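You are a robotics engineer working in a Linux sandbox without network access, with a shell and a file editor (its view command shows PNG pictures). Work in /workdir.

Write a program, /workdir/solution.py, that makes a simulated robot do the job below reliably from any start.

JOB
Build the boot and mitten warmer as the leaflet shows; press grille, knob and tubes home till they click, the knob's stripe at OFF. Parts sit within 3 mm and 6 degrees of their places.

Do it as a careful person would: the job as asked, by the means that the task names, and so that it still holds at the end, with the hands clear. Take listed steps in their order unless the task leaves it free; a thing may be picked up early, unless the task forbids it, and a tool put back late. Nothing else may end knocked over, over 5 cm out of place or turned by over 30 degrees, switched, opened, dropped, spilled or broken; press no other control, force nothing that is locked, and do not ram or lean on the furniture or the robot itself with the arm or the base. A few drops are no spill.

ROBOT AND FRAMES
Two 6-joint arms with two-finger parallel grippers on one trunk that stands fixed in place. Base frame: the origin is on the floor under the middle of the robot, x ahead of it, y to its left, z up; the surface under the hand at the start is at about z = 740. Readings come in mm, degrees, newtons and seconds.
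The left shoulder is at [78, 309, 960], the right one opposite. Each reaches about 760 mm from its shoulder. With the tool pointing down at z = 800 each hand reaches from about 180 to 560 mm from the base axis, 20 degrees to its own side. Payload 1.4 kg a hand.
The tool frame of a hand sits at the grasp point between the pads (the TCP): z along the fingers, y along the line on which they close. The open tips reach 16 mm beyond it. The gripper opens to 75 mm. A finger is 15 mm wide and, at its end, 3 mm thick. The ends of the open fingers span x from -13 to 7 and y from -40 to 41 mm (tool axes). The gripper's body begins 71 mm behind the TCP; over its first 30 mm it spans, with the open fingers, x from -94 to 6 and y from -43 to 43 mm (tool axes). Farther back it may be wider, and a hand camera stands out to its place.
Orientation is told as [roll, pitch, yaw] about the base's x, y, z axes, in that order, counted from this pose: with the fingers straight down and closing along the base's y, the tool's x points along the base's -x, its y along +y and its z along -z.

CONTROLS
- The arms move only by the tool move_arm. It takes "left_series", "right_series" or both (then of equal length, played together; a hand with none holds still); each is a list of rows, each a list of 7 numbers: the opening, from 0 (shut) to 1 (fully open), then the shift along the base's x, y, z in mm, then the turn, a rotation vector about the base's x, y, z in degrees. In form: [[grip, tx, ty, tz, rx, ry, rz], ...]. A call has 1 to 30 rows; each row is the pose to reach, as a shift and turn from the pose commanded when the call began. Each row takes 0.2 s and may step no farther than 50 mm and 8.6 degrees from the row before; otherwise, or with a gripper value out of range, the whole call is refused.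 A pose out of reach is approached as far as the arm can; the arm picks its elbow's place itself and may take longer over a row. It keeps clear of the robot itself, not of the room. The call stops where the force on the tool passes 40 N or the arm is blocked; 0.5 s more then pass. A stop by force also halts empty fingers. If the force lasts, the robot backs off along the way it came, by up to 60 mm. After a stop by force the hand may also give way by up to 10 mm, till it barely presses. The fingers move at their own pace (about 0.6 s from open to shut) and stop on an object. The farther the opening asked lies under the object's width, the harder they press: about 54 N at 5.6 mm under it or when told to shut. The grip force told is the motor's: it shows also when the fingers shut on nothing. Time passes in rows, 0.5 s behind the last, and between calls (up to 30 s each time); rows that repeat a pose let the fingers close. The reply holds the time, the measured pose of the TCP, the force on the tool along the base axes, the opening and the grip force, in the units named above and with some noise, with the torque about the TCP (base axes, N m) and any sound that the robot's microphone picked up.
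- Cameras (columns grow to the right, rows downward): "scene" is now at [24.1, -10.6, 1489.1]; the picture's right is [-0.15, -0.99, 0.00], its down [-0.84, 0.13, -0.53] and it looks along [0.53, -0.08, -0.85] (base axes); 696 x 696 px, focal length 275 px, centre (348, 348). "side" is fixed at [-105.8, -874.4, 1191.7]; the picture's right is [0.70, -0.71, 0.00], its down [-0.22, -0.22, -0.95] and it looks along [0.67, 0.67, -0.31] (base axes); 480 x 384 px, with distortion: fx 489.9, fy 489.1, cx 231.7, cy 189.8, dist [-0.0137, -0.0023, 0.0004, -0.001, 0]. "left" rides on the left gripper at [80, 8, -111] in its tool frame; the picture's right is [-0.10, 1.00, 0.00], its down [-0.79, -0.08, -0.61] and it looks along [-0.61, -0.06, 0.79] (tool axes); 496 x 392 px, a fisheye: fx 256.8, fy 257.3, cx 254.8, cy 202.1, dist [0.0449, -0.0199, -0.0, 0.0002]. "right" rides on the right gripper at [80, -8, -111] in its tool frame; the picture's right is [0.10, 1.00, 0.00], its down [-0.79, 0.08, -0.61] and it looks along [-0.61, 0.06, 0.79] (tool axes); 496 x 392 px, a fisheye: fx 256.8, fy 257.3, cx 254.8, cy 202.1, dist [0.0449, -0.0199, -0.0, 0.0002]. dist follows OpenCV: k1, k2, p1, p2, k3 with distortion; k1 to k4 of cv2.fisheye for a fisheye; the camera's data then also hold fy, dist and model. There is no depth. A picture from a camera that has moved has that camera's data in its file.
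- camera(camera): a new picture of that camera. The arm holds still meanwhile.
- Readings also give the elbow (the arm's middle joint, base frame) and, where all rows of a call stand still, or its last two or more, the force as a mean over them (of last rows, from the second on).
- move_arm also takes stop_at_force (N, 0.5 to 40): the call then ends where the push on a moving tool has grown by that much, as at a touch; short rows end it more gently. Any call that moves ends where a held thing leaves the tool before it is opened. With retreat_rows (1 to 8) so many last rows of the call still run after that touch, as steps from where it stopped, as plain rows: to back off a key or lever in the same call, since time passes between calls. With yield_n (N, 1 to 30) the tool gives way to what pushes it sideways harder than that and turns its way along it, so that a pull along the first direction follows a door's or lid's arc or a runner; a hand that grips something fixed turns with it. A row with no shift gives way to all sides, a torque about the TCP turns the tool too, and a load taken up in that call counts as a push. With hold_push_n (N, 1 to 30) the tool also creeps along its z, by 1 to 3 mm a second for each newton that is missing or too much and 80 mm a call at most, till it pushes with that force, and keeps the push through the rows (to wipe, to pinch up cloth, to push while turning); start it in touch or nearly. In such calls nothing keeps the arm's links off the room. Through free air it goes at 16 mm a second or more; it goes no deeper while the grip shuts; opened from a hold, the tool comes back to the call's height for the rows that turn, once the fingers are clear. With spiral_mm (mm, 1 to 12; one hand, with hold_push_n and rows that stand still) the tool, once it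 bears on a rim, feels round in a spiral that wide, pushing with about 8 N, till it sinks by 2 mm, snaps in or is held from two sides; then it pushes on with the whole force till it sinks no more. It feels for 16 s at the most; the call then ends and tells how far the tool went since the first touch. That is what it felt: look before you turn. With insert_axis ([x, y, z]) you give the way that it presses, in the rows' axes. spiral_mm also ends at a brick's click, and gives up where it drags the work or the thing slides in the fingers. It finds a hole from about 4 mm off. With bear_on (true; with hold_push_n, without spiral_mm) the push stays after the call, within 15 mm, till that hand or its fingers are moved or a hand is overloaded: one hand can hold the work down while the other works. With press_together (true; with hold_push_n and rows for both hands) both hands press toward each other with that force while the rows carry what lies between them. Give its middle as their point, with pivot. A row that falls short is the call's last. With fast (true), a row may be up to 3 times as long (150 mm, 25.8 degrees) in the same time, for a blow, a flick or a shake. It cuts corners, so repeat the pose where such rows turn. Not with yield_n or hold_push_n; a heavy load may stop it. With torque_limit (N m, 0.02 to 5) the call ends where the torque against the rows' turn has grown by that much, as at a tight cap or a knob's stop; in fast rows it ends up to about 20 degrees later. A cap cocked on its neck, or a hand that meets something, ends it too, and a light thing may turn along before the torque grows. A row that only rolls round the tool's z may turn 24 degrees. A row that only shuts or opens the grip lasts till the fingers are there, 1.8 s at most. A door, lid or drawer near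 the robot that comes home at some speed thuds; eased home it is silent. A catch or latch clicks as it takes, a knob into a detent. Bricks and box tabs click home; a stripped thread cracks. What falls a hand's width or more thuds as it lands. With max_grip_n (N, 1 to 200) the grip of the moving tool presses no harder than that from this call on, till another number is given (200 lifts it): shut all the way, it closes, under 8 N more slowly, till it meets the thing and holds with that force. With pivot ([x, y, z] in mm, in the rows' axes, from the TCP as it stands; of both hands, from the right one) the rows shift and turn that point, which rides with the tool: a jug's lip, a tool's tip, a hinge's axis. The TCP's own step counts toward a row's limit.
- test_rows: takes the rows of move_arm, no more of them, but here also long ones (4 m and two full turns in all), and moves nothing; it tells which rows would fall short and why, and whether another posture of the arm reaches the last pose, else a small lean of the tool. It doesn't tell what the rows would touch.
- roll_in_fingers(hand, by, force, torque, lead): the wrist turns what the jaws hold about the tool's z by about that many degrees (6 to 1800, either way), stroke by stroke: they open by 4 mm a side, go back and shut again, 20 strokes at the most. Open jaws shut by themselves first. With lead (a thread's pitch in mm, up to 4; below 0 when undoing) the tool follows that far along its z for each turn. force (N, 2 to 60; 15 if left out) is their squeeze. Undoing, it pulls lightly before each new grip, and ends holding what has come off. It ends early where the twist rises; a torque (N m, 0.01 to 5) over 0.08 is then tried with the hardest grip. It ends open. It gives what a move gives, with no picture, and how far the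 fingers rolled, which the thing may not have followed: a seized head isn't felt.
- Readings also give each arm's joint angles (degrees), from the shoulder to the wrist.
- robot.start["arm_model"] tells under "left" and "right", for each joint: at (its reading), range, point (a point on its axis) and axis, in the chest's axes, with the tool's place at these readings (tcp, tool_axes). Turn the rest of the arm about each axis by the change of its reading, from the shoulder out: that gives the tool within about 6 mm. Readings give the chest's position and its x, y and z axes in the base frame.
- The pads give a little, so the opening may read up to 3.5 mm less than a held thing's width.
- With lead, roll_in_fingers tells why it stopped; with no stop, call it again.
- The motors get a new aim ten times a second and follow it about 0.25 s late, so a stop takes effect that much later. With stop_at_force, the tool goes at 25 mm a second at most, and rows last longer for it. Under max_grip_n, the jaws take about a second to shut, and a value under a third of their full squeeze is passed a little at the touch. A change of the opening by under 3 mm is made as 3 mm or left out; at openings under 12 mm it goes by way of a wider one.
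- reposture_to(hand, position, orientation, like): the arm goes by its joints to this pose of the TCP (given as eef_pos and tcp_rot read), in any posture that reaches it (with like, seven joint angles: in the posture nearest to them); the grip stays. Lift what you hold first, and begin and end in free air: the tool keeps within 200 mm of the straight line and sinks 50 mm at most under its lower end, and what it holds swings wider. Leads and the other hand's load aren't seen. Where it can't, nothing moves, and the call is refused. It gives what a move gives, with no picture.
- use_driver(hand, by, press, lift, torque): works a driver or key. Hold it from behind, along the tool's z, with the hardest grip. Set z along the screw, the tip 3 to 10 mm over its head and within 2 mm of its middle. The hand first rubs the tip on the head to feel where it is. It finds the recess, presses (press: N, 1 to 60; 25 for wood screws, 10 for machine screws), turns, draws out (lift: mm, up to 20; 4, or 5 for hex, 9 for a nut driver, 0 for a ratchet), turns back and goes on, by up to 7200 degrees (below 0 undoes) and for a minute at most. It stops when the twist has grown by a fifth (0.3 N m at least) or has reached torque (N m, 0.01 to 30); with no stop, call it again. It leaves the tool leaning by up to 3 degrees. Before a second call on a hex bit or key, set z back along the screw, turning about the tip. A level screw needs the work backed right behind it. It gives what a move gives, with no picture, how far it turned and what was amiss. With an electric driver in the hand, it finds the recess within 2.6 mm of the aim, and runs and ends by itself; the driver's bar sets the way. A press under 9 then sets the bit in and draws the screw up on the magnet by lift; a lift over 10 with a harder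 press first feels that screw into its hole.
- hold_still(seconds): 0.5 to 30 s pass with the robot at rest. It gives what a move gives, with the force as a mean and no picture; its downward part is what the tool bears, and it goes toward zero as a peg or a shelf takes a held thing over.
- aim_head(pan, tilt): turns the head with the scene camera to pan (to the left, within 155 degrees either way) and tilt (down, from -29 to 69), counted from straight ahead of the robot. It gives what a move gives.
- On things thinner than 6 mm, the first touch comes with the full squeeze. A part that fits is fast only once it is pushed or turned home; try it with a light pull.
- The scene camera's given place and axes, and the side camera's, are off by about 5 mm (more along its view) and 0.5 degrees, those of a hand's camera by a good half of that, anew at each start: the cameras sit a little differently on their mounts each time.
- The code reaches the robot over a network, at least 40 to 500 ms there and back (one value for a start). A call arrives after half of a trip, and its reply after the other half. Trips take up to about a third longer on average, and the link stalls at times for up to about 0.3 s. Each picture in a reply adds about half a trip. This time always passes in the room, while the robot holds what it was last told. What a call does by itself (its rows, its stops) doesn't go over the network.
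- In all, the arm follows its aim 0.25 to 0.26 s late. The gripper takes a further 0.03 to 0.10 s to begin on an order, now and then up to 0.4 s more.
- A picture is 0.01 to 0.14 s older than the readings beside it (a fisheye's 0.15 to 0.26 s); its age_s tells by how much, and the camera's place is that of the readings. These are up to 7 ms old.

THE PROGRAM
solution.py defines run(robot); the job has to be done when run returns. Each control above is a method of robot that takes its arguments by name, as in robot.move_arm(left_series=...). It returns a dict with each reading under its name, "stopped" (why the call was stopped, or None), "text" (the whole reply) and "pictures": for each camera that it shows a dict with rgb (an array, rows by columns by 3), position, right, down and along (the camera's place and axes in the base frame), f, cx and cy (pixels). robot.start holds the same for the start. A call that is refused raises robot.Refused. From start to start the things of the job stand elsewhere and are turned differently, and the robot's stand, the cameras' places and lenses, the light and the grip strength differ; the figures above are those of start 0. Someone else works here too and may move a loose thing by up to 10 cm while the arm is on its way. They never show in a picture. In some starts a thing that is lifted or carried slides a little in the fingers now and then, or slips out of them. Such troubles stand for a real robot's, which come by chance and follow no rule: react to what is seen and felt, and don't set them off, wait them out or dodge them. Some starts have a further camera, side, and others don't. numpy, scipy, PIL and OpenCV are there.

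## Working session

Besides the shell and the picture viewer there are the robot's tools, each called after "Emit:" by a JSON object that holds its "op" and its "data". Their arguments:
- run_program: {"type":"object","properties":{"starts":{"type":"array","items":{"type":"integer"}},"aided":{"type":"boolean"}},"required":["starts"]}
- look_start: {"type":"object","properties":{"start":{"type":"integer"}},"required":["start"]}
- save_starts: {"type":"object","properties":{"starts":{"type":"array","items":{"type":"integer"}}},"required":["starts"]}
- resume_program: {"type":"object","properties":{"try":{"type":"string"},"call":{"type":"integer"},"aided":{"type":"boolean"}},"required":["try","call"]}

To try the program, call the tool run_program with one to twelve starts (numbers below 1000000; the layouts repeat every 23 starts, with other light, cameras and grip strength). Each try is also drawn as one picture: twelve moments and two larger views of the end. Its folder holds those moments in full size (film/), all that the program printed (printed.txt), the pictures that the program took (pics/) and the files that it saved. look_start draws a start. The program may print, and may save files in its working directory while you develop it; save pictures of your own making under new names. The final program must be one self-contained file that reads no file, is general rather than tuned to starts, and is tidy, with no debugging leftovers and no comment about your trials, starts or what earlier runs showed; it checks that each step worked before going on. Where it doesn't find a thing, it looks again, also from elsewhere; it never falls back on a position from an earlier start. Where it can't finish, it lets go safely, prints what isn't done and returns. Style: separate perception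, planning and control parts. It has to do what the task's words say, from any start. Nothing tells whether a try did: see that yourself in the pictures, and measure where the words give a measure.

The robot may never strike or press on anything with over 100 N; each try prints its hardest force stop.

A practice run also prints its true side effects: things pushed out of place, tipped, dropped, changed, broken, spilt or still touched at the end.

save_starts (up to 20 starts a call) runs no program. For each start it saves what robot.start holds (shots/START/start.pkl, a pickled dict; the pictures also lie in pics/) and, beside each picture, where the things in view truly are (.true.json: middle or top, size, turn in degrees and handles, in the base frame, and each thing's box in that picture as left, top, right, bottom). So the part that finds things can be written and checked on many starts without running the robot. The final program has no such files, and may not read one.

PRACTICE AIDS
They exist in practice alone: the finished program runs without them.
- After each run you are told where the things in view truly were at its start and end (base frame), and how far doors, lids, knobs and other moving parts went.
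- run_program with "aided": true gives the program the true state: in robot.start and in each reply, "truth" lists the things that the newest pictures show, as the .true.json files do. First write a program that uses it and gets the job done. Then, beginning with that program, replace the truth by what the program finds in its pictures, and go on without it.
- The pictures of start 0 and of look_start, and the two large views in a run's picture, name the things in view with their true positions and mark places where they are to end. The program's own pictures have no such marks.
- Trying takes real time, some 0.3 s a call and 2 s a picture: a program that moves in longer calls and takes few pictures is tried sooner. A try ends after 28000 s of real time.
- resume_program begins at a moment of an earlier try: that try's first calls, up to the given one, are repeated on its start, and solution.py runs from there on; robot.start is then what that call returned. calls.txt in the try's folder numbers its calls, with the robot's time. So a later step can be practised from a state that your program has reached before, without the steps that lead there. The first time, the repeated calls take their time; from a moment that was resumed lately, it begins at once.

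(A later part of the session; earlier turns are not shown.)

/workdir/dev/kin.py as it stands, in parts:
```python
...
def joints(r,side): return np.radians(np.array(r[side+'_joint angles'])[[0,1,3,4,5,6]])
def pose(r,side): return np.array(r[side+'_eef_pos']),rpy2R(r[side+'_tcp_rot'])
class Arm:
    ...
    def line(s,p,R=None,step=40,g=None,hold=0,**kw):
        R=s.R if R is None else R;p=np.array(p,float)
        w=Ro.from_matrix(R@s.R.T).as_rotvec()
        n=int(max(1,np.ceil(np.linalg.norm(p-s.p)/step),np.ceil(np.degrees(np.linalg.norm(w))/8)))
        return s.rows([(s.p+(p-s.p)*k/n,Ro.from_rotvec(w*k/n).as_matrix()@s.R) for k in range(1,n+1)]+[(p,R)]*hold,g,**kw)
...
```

View /workdir/view/a.png

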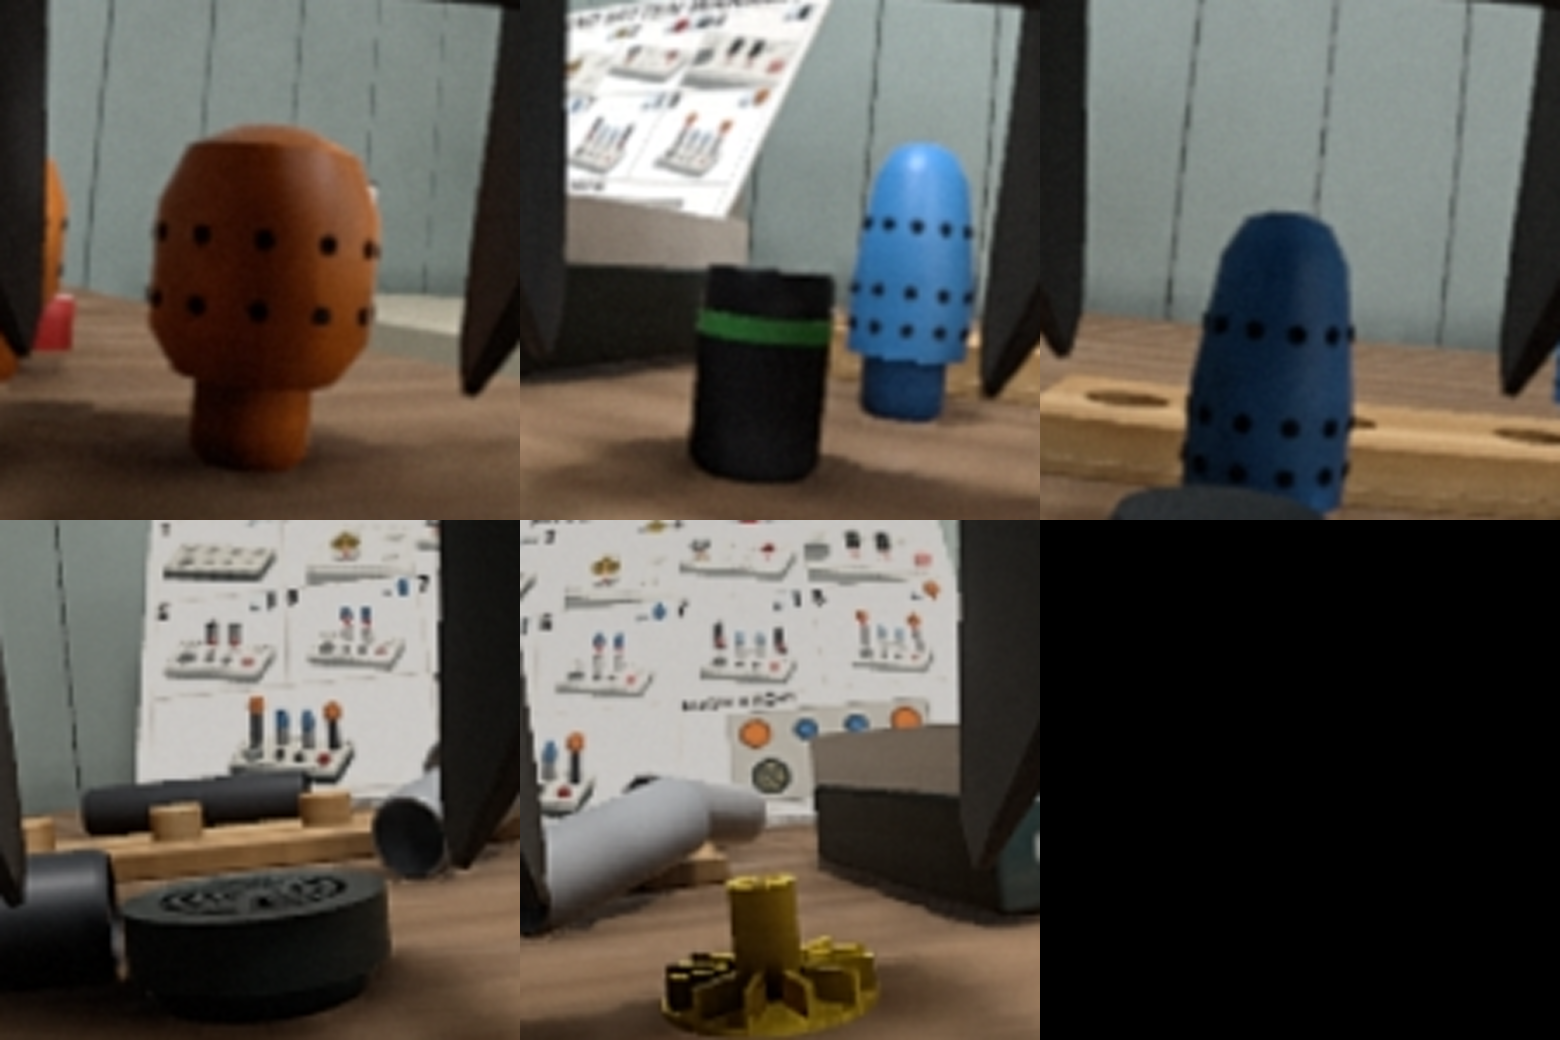

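```bash
cd /workdir; mkdir -p src; cat > src/a_geometry.py <<'EOF'
"""Builds the boot and mitten warmer with a two-armed robot.

Parts of this file: geometry, the models of robot and kit, calibration, perception,
planning, control, and the job itself.  Lengths are in mm, angles in radians unless a
name says degrees, and a pose is a 4 x 4 matrix.
"""
import itertools
from dataclasses import dataclass, field

import cv2
import numpy as np
from scipy.spatial.transform import Rotation

# ======================================================================================
# Geometry
# ======================================================================================

UP = np.array([0.0, 0.0, 1.0])
DEG = np.pi / 180


def unit(v):
    v = np.asarray(v, float)
    return v / (np.linalg.norm(v, axis=-1, keepdims=True) + 1e-12)


def turn(axis, angle):
    """Poses that turn about coordinate axis 0, 1 or 2; the angle may be an array."""
    angle = np.asarray(angle, float)
    i, j = (axis + 1) % 3, (axis + 2) % 3
    T = np.zeros(angle.shape + (4, 4))
    T[..., axis, axis] = T[..., 3, 3] = 1
    T[..., i, i] = T[..., j, j] = np.cos(angle)
    T[..., j, i] = np.sin(angle)
    T[..., i, j] = -np.sin(angle)
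    return T


def shift(x, y=None, z=None):
    """Poses that shift by a vector, or by three (arrays of) coordinates."""
    v = np.asarray(x, float) if y is None else np.stack(np.broadcast_arrays(x, y, z), -1)
    T = np.zeros(v.shape[:-1] + (4, 4)) + np.eye(4)
    T[..., :3, 3] = v
    return T


def twist(x):
    """Poses from six numbers: a shift and a rotation vector."""
    x = np.asarray(x, float)
    T = shift(x[..., :3])
    turns = Rotation.from_rotvec(x[..., 3:].reshape(-1, 3)).as_matrix()
    T[..., :3, :3] = turns.reshape(x.shape[:-1] + (3, 3))
    return T


def untwist(T):
    turns = Rotation.from_matrix(T[..., :3, :3].reshape(-1, 3, 3)).as_rotvec()
    return np.concatenate([T[..., :3, 3], turns.reshape(T.shape[:-2] + (3,))], -1)


def inverse(T):
    out = np.zeros_like(T)
    out[..., :3, :3] = np.swapaxes(T[..., :3, :3], -1, -2)
    out[..., :3, 3] = -(out[..., :3, :3] @ T[..., :3, 3:])[..., 0]
    out[..., 3, 3] = 1
    return out


def apply(T, points):
    """Points (..., M, 3) moved by poses (..., 4, 4)."""
    return np.asarray(points, float) @ np.swapaxes(T[..., :3, :3], -1, -2) + T[..., None, :3, 3]


def origin(T):
    return T[..., :3, 3]


def heading_of(T):
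    return np.arctan2(T[..., 1, 0], T[..., 0, 0])


def lean_of(T):
    """The angle between a pose's z axis and the vertical."""
    return np.arccos(np.clip(T[..., 2, 2], -1, 1))


def wrap(angle):
    return (angle + np.pi) % (2 * np.pi) - np.pi


def difference(A, B):
    """The shift and the turn, both in the outer axes, that lead from pose A to pose B."""
    d = untwist(B @ inverse(A))
    d[..., :3] = origin(B) - origin(A)
    return d


def displaced(T, d):
    """Pose T shifted and turned about its own origin, in the outer axes."""
    out = twist(d) @ T
    out[..., :3, 3] = origin(T) + np.asarray(d)[..., :3]
    return out


def between(A, B, shares):
    return displaced(A, np.asarray(shares, float)[:, None] * difference(A, B))


def aligned(T, axis):
    """Pose T turned by the least about its origin so that its z points along an axis."""
    swing = np.cross(T[:3, 2], unit(axis))
    angle = np.arctan2(np.linalg.norm(swing), T[:3, 2] @ unit(axis))
    about = unit(swing) if np.linalg.norm(swing) > 1e-6 else T[:3, 0]
    return displaced(T, np.r_[0, 0, 0, about * angle])


def grid(*values):
    """All combinations of the values, as one flat array for each argument."""
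    return [g.ravel() for g in np.meshgrid(*values, indexing="ij")]


@dataclass
class Solid:
    """A box (three half sizes) or a cylinder along z (radius and half length)."""
    pose: np.ndarray
    half: tuple

    def distance(self, points):
        local = np.abs((points - origin(self.pose)) @ self.pose[:3, :3])
        if len(self.half) == 2:
            local = np.stack([np.hypot(local[..., 0], local[..., 1]), local[..., 2]], -1)
        beyond = local - self.half
        return np.linalg.norm(np.maximum(beyond, 0), axis=-1) + np.minimum(beyond.max(-1), 0)

    def corners(self):
        """Points whose hull is the solid."""
        if len(self.half) == 2:
            a, z = grid(np.arange(20) * np.pi / 10, [-1, 1])
            local = np.c_[self.half[0] * np.cos(a), self.half[0] * np.sin(a), self.half[1] * z]
        else:
            local = np.stack(grid([-1, 1], [-1, 1], [-1, 1]), -1) * self.half
        return apply(self.pose, local)


def clearance(centres, radii, solids, enough=30.0):
    """The least gap between each set of balls (..., M, 3) and the solids, up to `enough`."""
    radii = np.broadcast_to(radii, centres.shape[:-1]).ravel()
    points = centres.reshape(-1, 3)
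    gaps = np.full(len(points), enough)
    lowest = points[:, 2] - radii - enough
    for solid in solids:
        corners = solid.corners()
        low, high = corners.min(0), corners.max(0)
        near = np.flatnonzero(lowest < high[2])
        for k in (0, 1):
            reach = radii[near] + enough + (high[k] - low[k]) / 2
            near = near[np.abs(points[near, k] - (high[k] + low[k]) / 2) < reach]
        if len(near):
            gaps[near] = np.minimum(gaps[near], solid.distance(points[near]) - radii[near])
    return gaps.reshape(centres.shape[:-1]).min(-1)
EOF
cat > src/b_robot.py <<'EOF'


# ======================================================================================
# Model of the robot
# ======================================================================================

MIRROR = {"left": -1.0, "right": 1.0}
OTHER = {"left": "right", "right": "left"}
JOINT_LOW = np.array([-100, -60, 20, -88, 2, -118]) * DEG
JOINT_HIGH = np.array([110, 118, 175, 88, 178, 118]) * DEG
STIFFNESS = np.array([80, 80, 80, 10, 10, 10]) * 1000.0      # N mm per radian
SHOULDER_OFFSET, UPPER_ARM, WRIST_LINK = 20.0, 264.0, 74.0
FOREARM = np.array([-60.0, 0.0, 245.0])
WRIST_TO_TOOL = np.array([44.0, 0.0, 166.3])
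FULL_OPENING = 75.0
POINTING_DOWN = turn(1, np.pi)
PINCH = np.array([0.0, 0.0, 8.0])           # the spot of the pads that is set on a part
TRUNK = [Solid(shift(0, 0, 1200), (60, 330)), Solid(shift(-10, 0, 870), (150, 440, 28))]


def shoulder(side):
    return np.array([60.0, -300.0 * MIRROR[side], 960.0])


def link_frames(side, q):
    """The frames of the six joints and of the tool, for joint angles (..., 6)."""
    s = MIRROR[side]
    frames = [shift(shoulder(side)) @ turn(2, s * q[..., 0])]
    for j, link in ((1, [SHOULDER_OFFSET, 0, 0]), (2, [0, 0, UPPER_ARM]), (3, FOREARM)):
        frames.append(frames[-1] @ shift(link) @ turn(1, q[..., j]))
    frames.append(frames[-1] @ shift(0, 0, WRIST_LINK) @ turn(0, s * (q[..., 4] - np.pi / 2)))
    frames.append(frames[-1] @ turn(2, s * q[..., 5]))
    frames.append(frames[-1] @ shift(WRIST_TO_TOOL))
    return frames


def forward(side, q):
    return link_frames(side, q)[-1]


def solve_joints(side, T):
    """Joint angles for tool poses; out of reach, the elbow's lies under its limit."""
    s = MIRROR[side]
    wrist = origin(T) - T[..., :3, :3] @ WRIST_TO_TOOL - shoulder(side)
    azimuth = np.arctan2(wrist[..., 1], wrist[..., 0])
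    M = turn(2, -azimuth) @ T
    pitch = np.arctan2(M[..., 0, 2], M[..., 2, 2]) % (2 * np.pi)
    u = np.hypot(wrist[..., 0], wrist[..., 1]) - SHOULDER_OFFSET - WRIST_LINK * np.sin(pitch)
    v = wrist[..., 2] - WRIST_LINK * np.cos(pitch)
    fore = np.linalg.norm(FOREARM)
    cosine = (u * u + v * v - UPPER_ARM ** 2 - fore ** 2) / (2 * UPPER_ARM * fore)
    bend = np.arccos(np.clip(cosine, -1, 1))
    lift = np.arctan2(u, v) - np.arctan2(fore * np.sin(bend), UPPER_ARM + fore * np.cos(bend))
    elbow = bend + np.arctan2(-FOREARM[0], FOREARM[2])
    return np.stack([s * azimuth, lift, elbow, pitch - lift - elbow,
                     np.pi / 2 + s * np.arcsin(np.clip(-M[..., 1, 2], -1, 1)),
                     s * np.arctan2(M[..., 1, 0], M[..., 1, 1])], -1)


def joint_margin(q):
    """How many degrees the joints are from their limits; a nearly straight elbow counts less."""
    room = np.minimum(q - JOINT_LOW, JOINT_HIGH - q) / DEG
    room[..., 2] = np.minimum(room[..., 2], ((q[..., 2] - JOINT_LOW[2]) / DEG - 2) / 2)
    return room.min(-1)


def joint_axes(side, frames):
    s = MIRROR[side]
    return [sign * frames[j][..., :3, axis]
            for j, (axis, sign) in enumerate(((2, s), (1, 1), (1, 1), (1, 1), (0, s), (2, s)))]


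def joint_torques(side, q, force, point):
    """The joint torques (N mm) with which the hand exerts a force at a point."""
    frames = link_frames(side, q)
    return np.array([axis @ np.cross(point - origin(frames[j]), force)
                     for j, axis in enumerate(joint_axes(side, frames))])


def gravity_torques(side, q):
    """Roughly the torques (N m) that the arm's own weight puts on its joints."""
    frames = link_frames(side, q)
    masses = ((1.3, 1, (0, 0, 132)), (1.0, 2, (-30, 0, 122)), (0.45, 3, (0, 0, 37)),
              (0.37, 4, (0, 0, 0)), (0.73, 5, (15, 0, 82)))
    torques = np.zeros(q.shape)
    for j, axis in enumerate(joint_axes(side, frames)):
        for mass, link, centre in masses:
            if link >= j:
                lever = apply(frames[link], [centre])[..., 0, :] - origin(frames[j])
                torques[..., j] += (axis * np.cross(lever, -0.00981 * mass * UP)).sum(-1)
    return torques


def tool_pose(heading, tilt):
    """The tool at the origin, its fingers leaning from straight down towards a heading."""
    return turn(2, heading) @ turn(1, -np.asarray(tilt, float)) @ POINTING_DOWN


def finger_thickness(z):
    return np.interp(z, [-50, 16], [25, 3])


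def finger_balls():
    """Balls (x, y, z, radius) that fill a finger, y counted outwards from its pad."""
    balls = []
    for z in (14.5, 11, 6, 0, -7, -15, -24, -35, -48, -61):
        r = min(finger_thickness(z) / 2, 12)
        back = np.interp(z, [-58, -36, 8, 16], [-94, -50, -14, -7])
        count = int(np.ceil((7 - back - 2 * r) / max(1.6 * r, 5))) + 1
        balls += [(x, r, z, r) for x in np.linspace(back + r, 7 - r, count)]
    return np.array(balls)


FINGER_BALLS = finger_balls()


def hand_balls(side, opening):
    """Centres, in the tool frame, and radii of balls that fill the hand and its camera."""
    beside = -8 * MIRROR[side]
    balls = [(x, sign * (y + opening / 2), z, r) for sign in (-1, 1) for x, y, z, r in FINGER_BALLS]
    balls += [(x, y, -80, 13) for x in (-83, -57, -31, -5) for y in (-32, -11, 11, 32)]
    balls += [(-44, 0, z, 32) for z in (-105, -130, -155)] + [(-84, 0, -100, 20)]
    balls += [(x, beside, -119, 9) for x in (-4, 12, 28, 44, 60)] + [(84, beside, -117, 20)]
    balls = np.array(balls, float)
    return balls[:, :3], balls[:, 3]


LINK_BALLS = (
    (1, [(0, 0, z, 42) for z in (90, 150, 210)] + [(0, 0, 264, 58)]),
    (2, [(-55, 0, z, 40) for z in (10, 60, 110, 160, 205)] + [(-60, 0, 245, 45)]),
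    (3, [(-62, 0, 74, 40), (-35, 0, 55, 38), (0, 0, 35, 38), (0, 0, 74, 42)]),
)


def link_balls(side, q):
    """Centres and radii of balls that fill the arm between shoulder and hand."""
    frames = link_frames(side, q)
    centres = [apply(frames[j], np.array(balls)[:, :3]) for j, balls in LINK_BALLS]
    radii = np.array([ball[3] for _, balls in LINK_BALLS for ball in balls], float)
    return np.concatenate(centres, -2), radii


def nominal_camera(side):
    """The hand camera's pose in the tool frame as designed."""
    s = -MIRROR[side]
    axes = np.array([[-0.0973 * s, 0.9953, 0], [-0.787, -0.0766 * s, -0.612],
                     [-0.6095, -0.0595 * s, 0.7905]]).T
    T = shift(80, 8 * s, -111.5)
    T[:3, :3] = Rotation.from_matrix(axes).as_matrix()
    return T
EOF
cat > t10.py <<'EOF'
import pickle,json,glob,time,sys
exec(open('src/a_geometry.py').read()+open('src/b_robot.py').read())
np.set_printoptions(precision=1,suppress=True,linewidth=220)
def truth(i):
    th={}
    for f in glob.glob(f'shots/{i}/pics/*.true.json'):
        for t in json.load(open(f))['things']: th[(t['name'],tuple(t['centre']))]=t
    return list(th.values())
def tpose(t):
    T=shift(t['centre'])@turn(2,t['yaw']*DEG)
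    return T@turn(1,t['tilt']*DEG) if t['tilt'] else T
def solid(t):
    s=t['size'];T=tpose(t)
    if t['name']=='blower base': return Solid(T@shift(0,0,-7),(150,75,26))
    if t['name'] in('tube board','nozzle rack'): return Solid(T@shift(0,0,-7 if t['name']=='tube board' else 0),(125,35,6 if t['name']=='tube board' else 9))
    return Solid(T,(s[0]/2,s[2]/2))
if __name__=='__main__':
    s=pickle.load(open('shots/0/start.pkl','rb'));c=s['pictures']['scene']
    for t in truth(0):
        if 'tube' in t['name'] and 'air' in t['name']:
            for nm,T in (('y',tpose(t)),('x',shift(t['centre'])@turn(2,t['yaw']*DEG)@turn(0,t['tilt']*DEG))):
                X=(Solid(T,(16,t['size'][2]/2)).corners()-c['position'])@np.array([c['right'],c['down'],c['along']]).T;uv=X[:,:2]/X[:,2:]*c['f']+348
                print(nm,uv.min(0),uv.max(0))
            print(t)
    for u,v in((90,633),(570,540),(118,470),(520,420)):
      for z in (893,):
        d=c['along']+c['right']*(u-c['cx'])/c['f']+c['down']*(v-c['cy'])/c['f'];print(c['position']+d*(z-c['position'][2])/d[2])
EOF
python3 t10.py
```

```text
y [201.5 351. ] [242.8 392.7]
x [202.  356.5] [244.2 386.5]
{'name': 'long air tube', 'centre': [454.0, 302.0, 756.0], 'size': [32.0, 31.0, 135.0], 'yaw': 141.0, 'tilt': 90, 'foot_top_z': [740.0, 771.0], 'box': [161, 201, 241, 248]}
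y [258.5 338.5] [269.5 368.5]
x [247.9 346.4] [279.9 360.3]
{'name': 'short air tube', 'centre': [499.0, 181.0, 756.0], 'size': [32.0, 31.0, 90.0], 'yaw': 0.0, 'tilt': 90, 'foot_top_z': [740.0, 771.0], 'box': [125, 239, 143, 257]}
y [260.7 312.1] [286.7 330.8]
x [259.9 310.1] [286.6 333. ]
{'name': 'short air tube', 'centre': [616.0, 150.0, 762.0], 'size': [32.0, 31.0, 90.0], 'yaw': -134.0, 'tilt': 81, 'foot_top_z': [738.0, 786.0]}
y [211.5 309.2] [254.2 339. ]
x [221.7 308.6] [245.6 340.3]
{'name': 'long air tube', 'centre': [624.0, 281.0, 763.0], 'size': [32.0, 31.0, 135.0], 'yaw': -64.0, 'tilt': 83, 'foot_top_z': [739.0, 787.0], 'box': [200, 272, 240, 309]}
[-61.7 406.6 893. ]
[ -63.4 -396.6  893. ]
[178.  431.4 893. ]
[ 153.1 -412.2  893. ]
```

```bash
cd /workdir; sed -i 's/Solid(shift(-10, 0, 870), (150, 440, 28))/Solid(shift(50, 0, 875), (120, 425, 22))/' src/b_robot.py; sed -i 's/return T@turn(1,t\[.tilt.\]\*DEG)/return T@turn(0,t["tilt"]*DEG)/' t10.py; cat > t11.py <<'EOF'
from t10 import *
TABLE=Solid(shift(700,0,640),(900,1200,100))
def margin(side,T,opening,solids,lift=35):
    q=solve_joints(side,T);m=np.minimum(joint_margin(q),joint_margin(solve_joints(side,shift(0,0,lift)@T)))
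    ok=m>2;out=np.full(len(T),-99.)
    if ok.any():
        c,r=hand_balls(side,opening);g=clearance(apply(T[ok],c),r+np.clip(-c[:,2]*.05,0,5),solids)
        out[ok]=np.minimum(g,m[ok]*2)
    return out
H=np.arange(-180,180,7.5)*DEG;TI=np.arange(-10,71,5)
K={'fan impeller':(13,19,-21),'fan grille':(56,16,-6),'timer knob':(32,11,1),'charcoal cartridge':(26,32,-20),'short air tube':(32,74,-20),'mitten nozzle':(34,50,53),'long air tube':(32,119,-20),'boot nozzle':(45,44,98)}
PL={'fan impeller':[(-96,-34)],'fan grille':[(-96,-34)],'timer knob':[(108,-35)],'charcoal cartridge':[(-20,-34),(36,-34)],'short air tube':[(-37,38),(37,38)],'mitten nozzle':[(-37,38),(37,38)],'long air tube':[(-112,38),(112,38)],'boot nozzle':[(-112,38),(112,38)]}
for i in range(23):
    th=truth(i);B=[t for t in th if t['name']=='blower base'][0];Tb=tpose(B)@shift(0,0,19)
    sol={id(t):solid(t) for t in th};built=[];line=[];tl=[]
    for name,(w,h,z) in K.items():
        parts=[t for t in th if t['name']==name]
        for t,xy in zip(parts,PL[name]):
            s=sol.pop(id(t));obs=[TABLE,*sol.values(),*built]
            a,b=grid(H,TI*DEG);G=tool_pose(a,b)@shift(-PINCH);res={}
            for side in MIRROR:
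                o2=[o for o in obs if o is not sol[id(B)]] if 'impel' in name else obs
                pl=margin(side,shift(origin(Tb@shift(*xy,z+h)))@G,w+12,o2,55).reshape(len(H),-1).max(0)>1.5
                if t['tilt']: pk=np.ones(len(TI),bool)
                else: pk=margin(side,shift(*t['centre'][:2],740+h)@G,w+16,obs).reshape(len(H),-1).max(0)>1.5
                res[side]=(pk,pl)
            f=lambda m:(min(TI[m],key=lambda v:abs(v-10)) if m.any() else 999)
            d=min(f(p&q) for p,q in res.values())
            if t['tilt']:
                line.append(f"{name[:2]}:L{f(res['left'][1])}/R{f(res['right'][1])}")
                L=t['size'][2];best={}
                sg,u,al,ro,mu=grid([0,1],[-L/2+16,0,L/2-16],np.arange(-40,51,10),[-20,-10,0,10,20],[-35,-20,0,20,35])
                ax=tpose(t)[:3,2];hd=np.arctan2(ax[1],ax[0])
                T=shift(t['centre']+u[:,None]*ax+[0,0,-1])@turn(2,hd+sg*np.pi+mu*DEG)@turn(0,ro*DEG)@tool_pose(0,al*DEG)@shift(-PINCH)
                m=margin('left',T,48,obs)
                k=lambda c:(m[c]>1.5).sum()
                tl.append(f"{k((mu==0)&(ro==0)&(u!=0))}/{k((mu==0)&(u!=0))}/{k(mu==0)}/{k(mu<99)}")
            else: line.append(f"{name.split()[0][:2]+name.split()[1][:2]}:{d}" if d<999 else f"{name.split()[0][:2]+name.split()[1][:2]}:RELAY({min(f(p) for p,q in res.values())},{min(f(q) for p,q in res.values())})")
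            built.append(Solid(Tb@shift(*xy,z+t['size'][2]/2),s.half))
    print(i,' '.join(line).replace('999','-'),'| tubes',' '.join(tl))
EOF
time python3 t11.py
```

```text
0 faim:15 fagr:0 tikn:10 chca:10 chca:10 sh:L40/R30 sh:L50/R25 mino:35 mino:30 lo:L35/R40 lo:L70/R25 bono:45 bono:30 | tubes 0/0/0/15 6/15/28/129 16/23/36/203 6/15/32/174
1 faim:10 fagr:0 tikn:10 chca:10 chca:10 sh:L10/R25 sh:L15/R15 mino:30 mino:25 lo:L10/R40 lo:L30/R10 bono:15 bono:15 | tubes 0/0/0/0 5/9/14/105 18/26/39/244 7/8/18/64
2 faim:35 fagr:RELAY(10,-) tikn:10 chca:20 chca:10 sh:L35/R20 sh:L20/R10 mino:25 mino:15 lo:L50/R35 lo:L10/R10 bono:40 bono:10 | tubes 11/28/42/245 28/44/67/290 5/21/38/195 7/25/46/216
3 faim:10 fagr:0 tikn:10 chca:10 chca:10 sh:L20/R30 sh:L20/R15 mino:25 mino:20 lo:L30/R- lo:L20/R10 bono:55 bono:15 | tubes 5/6/7/30 15/22/33/155 0/0/0/11 10/28/35/187
4 faim:25 fagr:RELAY(10,-) tikn:10 chca:20 chca:10 sh:L25/R15 sh:L10/R10 mino:20 mino:10 lo:L40/R35 lo:L10/R10 bono:40 bono:10 | tubes 15/29/48/205 13/20/31/220 9/15/24/162 12/42/56/291
5 faim:10 fagr:0 tikn:10 chca:40 chca:10 sh:L35/R35 sh:L40/R30 mino:40 mino:35 lo:L30/R50 lo:L60/R30 bono:55 bono:35 | tubes 17/25/38/241 0/8/12/102 8/11/15/77 7/25/38/220
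6 faim:10 fagr:0 tikn:10 chca:10 chca:15 sh:L20/R10 sh:L30/R10 mino:15 mino:10 lo:L15/R20 lo:L45/R10 bono:25 bono:10 | tubes 7/9/9/73 18/30/44/224 7/22/53/388 10/51/58/266
7 faim:25 fagr:0 tikn:10 chca:20 chca:35 sh:L10/R15 sh:L10/R10 mino:10 mino:15 lo:L10/R30 lo:L20/R10 bono:35 bono:10 | tubes 27/43/64/229 24/40/59/257 12/41/66/248 14/21/32/220
8 faim:25 fagr:0 tikn:10 chca:20 chca:10 sh:L10/R35 sh:L15/R25 mino:35 mino:20 lo:L10/R55 lo:L25/R20 bono:40 bono:25 | tubes 16/22/33/173 18/30/46/244 6/15/22/89 5/15/30/149
9 faim:15 fagr:RELAY(10,-) tikn:10 chca:45 chca:10 sh:L40/R30 sh:L50/R25 mino:35 mino:30 lo:L40/R45 lo:L65/R25 bono:50 bono:RELAY(-,30) | tubes 8/20/45/238 6/9/15/83 28/43/66/274 8/26/30/171
10 faim:10 fagr:0 tikn:10 chca:10 chca:30 sh:L20/R35 sh:L25/R25 mino:35 mino:30 lo:L20/R50 lo:L40/R20 bono:55 bono:25 | tubes 8/12/19/66 14/44/75/443 25/39/64/246 16/48/88/517
11 faim:RELAY(10,55) fagr:RELAY(10,-) tikn:RELAY(10,40) chca:55 chca:50 sh:L55/R40 sh:L40/R45 mino:45 mino:50 lo:L-/R45 lo:L35/R50 bono:50 bono:55 | tubes 22/33/50/197 25/40/61/268 3/3/3/14 18/26/40/159
12 faim:15 fagr:0 tikn:RELAY(10,25) chca:15 chca:20 sh:L35/R35 sh:L50/R40 mino:40 mino:40 lo:L25/R35 lo:L-/R50 bono:40 bono:50 | tubes 0/0/0/1 13/19/19/84 2/2/3/14 3/5/15/76
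13 faim:10 fagr:0 tikn:10 chca:10 chca:10 sh:L20/R20 sh:L30/R10 mino:25 mino:15 lo:L20/R30 lo:L50/R10 bono:35 bono:15 | tubes 2/2/2/25 0/3/4/23 18/24/36/120 12/43/53/289
14 faim:10 fagr:0 tikn:RELAY(-,20) chca:15 chca:25 sh:L35/R50 sh:L40/R40 mino:55 mino:50 lo:L30/R70 lo:L50/R40 bono:RELAY(30,35) bono:45 | tubes 0/2/2/13 13/18/29/181 2/9/13/70 33/48/73/278
15 faim:25 fagr:RELAY(10,0) tikn:RELAY(10,10) chca:25 chca:30 sh:L10/R10 sh:L10/R25 mino:15 mino:30 lo:L25/R10 lo:L10/R40 bono:15 bono:45 | tubes 0/0/0/3 10/29/38/180 7/9/9/34 0/5/18/103
16 faim:10 fagr:RELAY(10,0) tikn:RELAY(-,40) chca:15 chca:25 sh:L30/R20 sh:L45/R35 mino:25 mino:40 lo:L20/R15 lo:L70/R70 bono:20 bono:60 | tubes 14/52/93/355 0/0/0/0 0/0/0/1 11/34/61/311
17 faim:10 fagr:0 tikn:-10 chca:10 chca:10 sh:L30/R60 sh:L30/R45 mino:30 mino:35 lo:L30/R- lo:L40/R35 bono:45 bono:40 | tubes 6/16/47/297 6/6/8/35 3/3/4/12 16/24/36/180
18 faim:20 fagr:RELAY(10,-) tikn:-5 chca:35 chca:20 sh:L20/R30 sh:L10/R20 mino:35 mino:25 lo:L35/R50 lo:L10/R15 bono:45 bono:20 | tubes 0/0/0/0 8/9/9/55 15/22/33/208 13/33/66/352
19 faim:10 fagr:0 tikn:10 chca:10 chca:10 sh:L20/R20 sh:L30/R10 mino:25 mino:15 lo:L15/R35 lo:L45/R10 bono:35 bono:15 | tubes 29/45/68/288 3/8/18/99 0/0/0/7 5/13/28/130
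20 faim:25 fagr:0 tikn:10 chca:10 chca:45 sh:L15/R45 sh:L25/R35 mino:50 mino:30 lo:L15/R70 lo:L35/R30 bono:RELAY(50,25) bono:35 | tubes 13/32/62/337 1/1/1/12 14/33/66/381 0/0/2/12
21 faim:10 fagr:0 tikn:15 chca:10 chca:10 sh:L15/R30 sh:L25/R20 mino:35 mino:25 lo:L10/R45 lo:L35/R20 bono:50 bono:25 | tubes 12/34/58/439 6/16/30/153 27/40/61/285 0/0/0/0
22 faim:10 fagr:0 tikn:RELAY(-10,25) chca:10 chca:15 sh:L10/R25 sh:L10/R30 mino:30 mino:35 lo:L10/R25 lo:L30/R45 bono:30 bono:35 | tubes 22/36/55/250 10/27/37/253 10/14/14/82 10/29/52/304
real	0m4.815s
user	0m4.792s
sys	0m0.224s
```

```bash
cd /workdir; cat > t12.py <<'EOF'
from t10 import *
TABLE=Solid(shift(700,0,640),(900,1200,100))
def margin(side,T,opening,solids,lift=15):
    q=solve_joints(side,T);m=np.minimum(joint_margin(q),joint_margin(solve_joints(side,shift(0,0,lift)@T)))
    ok=m>1;out=np.full(len(T),-99.)
    if ok.any():
        c,r=hand_balls(side,opening);g=clearance(apply(T[ok],c),r+np.clip(-c[:,2]*.03,0,3),solids)
        out[ok]=np.minimum(g,m[ok]*2)
    return out
for i in range(23):
    th=truth(i)
    for t in th:
        if not t['tilt']: continue
        gone=['fan grille','fan impeller','timer knob','charcoal cartridge']+(['short air tube','mitten nozzle'] if 'long' in t['name'] else [])
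        obs=[TABLE]+[solid(o) for o in th if o is not t and o['name'] not in gone]
        L=t['size'][2]
        sg,u,al,ro,mu,dz=grid([0,1],[-L/2+10,-L/2+20,0,L/2-20,L/2-10],np.arange(-40,51,5),[-30,-20,-10,0,10,20,30],[-40,-30,-15,0,15,30,40],[0,3])
        ax=tpose(t)[:3,2];hd=np.arctan2(ax[1],ax[0])
        T=shift(t['centre']+u[:,None]*ax+dz[:,None]*UP)@turn(2,hd+sg*np.pi+mu*DEG)@turn(0,ro*DEG)@tool_pose(0,al*DEG)@shift(-PINCH)
        s='';bad=True
        for nm,c in (('plain',(mu==0)&(ro==0)),('roll',(mu==0)&(abs(ro)<25)),('mis',mu<99)):
            k=np.flatnonzero(c);m=np.concatenate([margin(sd,T[k],48 if nm!='mis' else 66,obs) for sd in MIRROR]);b=k[m.argmax()%len(k)]
            s+=f" {nm} {m.max():.1f} n{(m>2).sum()} ({'LR'[m.argmax()//len(k)]} u{u[b]} a{al[b]} r{ro[b]} m{mu[b]})"
            if (m>2).sum()>=8: bad=nm!='plain';break
        v=np.array(t['centre'])-shoulder('left')
        if bad: print(i,t['name'][:5],t['centre'],'d%.0f'%np.hypot(*v[:2]),'ang%.0f'%((hd-np.arctan2(v[1],v[0]))/DEG%180),s)
EOF
time python3 t12.py
```

```text
0 short [499.0, 181.0, 756.0] d455 ang105  plain 0.9 n0 (L u35.0 a50 r0 m0) roll 4.2 n75 (L u35.0 a50 r10 m0)
1 short [539.0, 298.0, 756.0] d479 ang84  plain -1.2 n0 (L u-25.0 a0 r0 m0) roll 3.3 n28 (L u0.0 a0 r10 m0)
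12 short [693.0, 219.0, 756.0] d638 ang74  plain -99.0 n0 (L u-35.0 a-40 r0 m0) roll 0.7 n0 (L u-35.0 a30 r-20 m0) mis 9.1 n51 (L u-35.0 a50 r0 m-40)
13 short [576.0, 104.0, 756.0] d552 ang89  plain -14.4 n0 (R u25.0 a40 r0 m0) roll 6.4 n66 (L u-35.0 a0 r-10 m0)
15 short [639.0, 303.0, 756.0] d579 ang77  plain -99.0 n0 (L u-35.0 a-40 r0 m0) roll 4.8 n15 (L u25.0 a25 r-10 m0)
15 long  [617.0, 426.0, 762.0] d571 ang110  plain 0.2 n0 (L u0.0 a45 r0 m0) roll 7.7 n115 (L u0.0 a25 r10 m0)
16 long  [771.0, 236.0, 756.0] d714 ang37  plain -99.0 n0 (L u-57.5 a-40 r0 m0) roll 4.7 n2 (L u47.5 a50 r-10 m0) mis 9.1 n22 (L u47.5 a50 r0 m-15)
16 short [698.0, 57.0, 756.0] d683 ang78  plain -99.0 n0 (L u-35.0 a-40 r0 m0) roll -38.2 n0 (R u-35.0 a50 r-20 m0) mis -2.3 n0 (L u0.0 a50 r-20 m-40)
18 short [496.0, 307.0, 756.0] d436 ang84  plain -1.2 n0 (L u-35.0 a0 r0 m0) roll 3.3 n70 (L u-35.0 a0 r-10 m0)
19 long  [680.0, 497.0, 756.0] d651 ang124  plain -99.0 n0 (L u-57.5 a-40 r0 m0) roll 4.7 n14 (L u-57.5 a50 r10 m0)
20 short [680.0, 384.0, 756.0] d626 ang43  plain 9.1 n4 (L u25.0 a50 r0 m0) roll 9.1 n17 (L u25.0 a50 r0 m0)
20 long  [629.0, 465.0, 756.0] d592 ang61  plain 9.1 n7 (L u0.0 a50 r0 m0) roll 9.1 n35 (L u0.0 a50 r0 m0)
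21 long  [709.0, 363.0, 756.0] d652 ang67  plain -99.0 n0 (L u-57.5 a-40 r0 m0) roll 1.4 n0 (L u57.5 a-10 r20 m0) mis 8.9 n44 (L u0.0 a45 r0 m-40)
real	0m1.502s
user	0m1.600s
sys	0m0.080s
```

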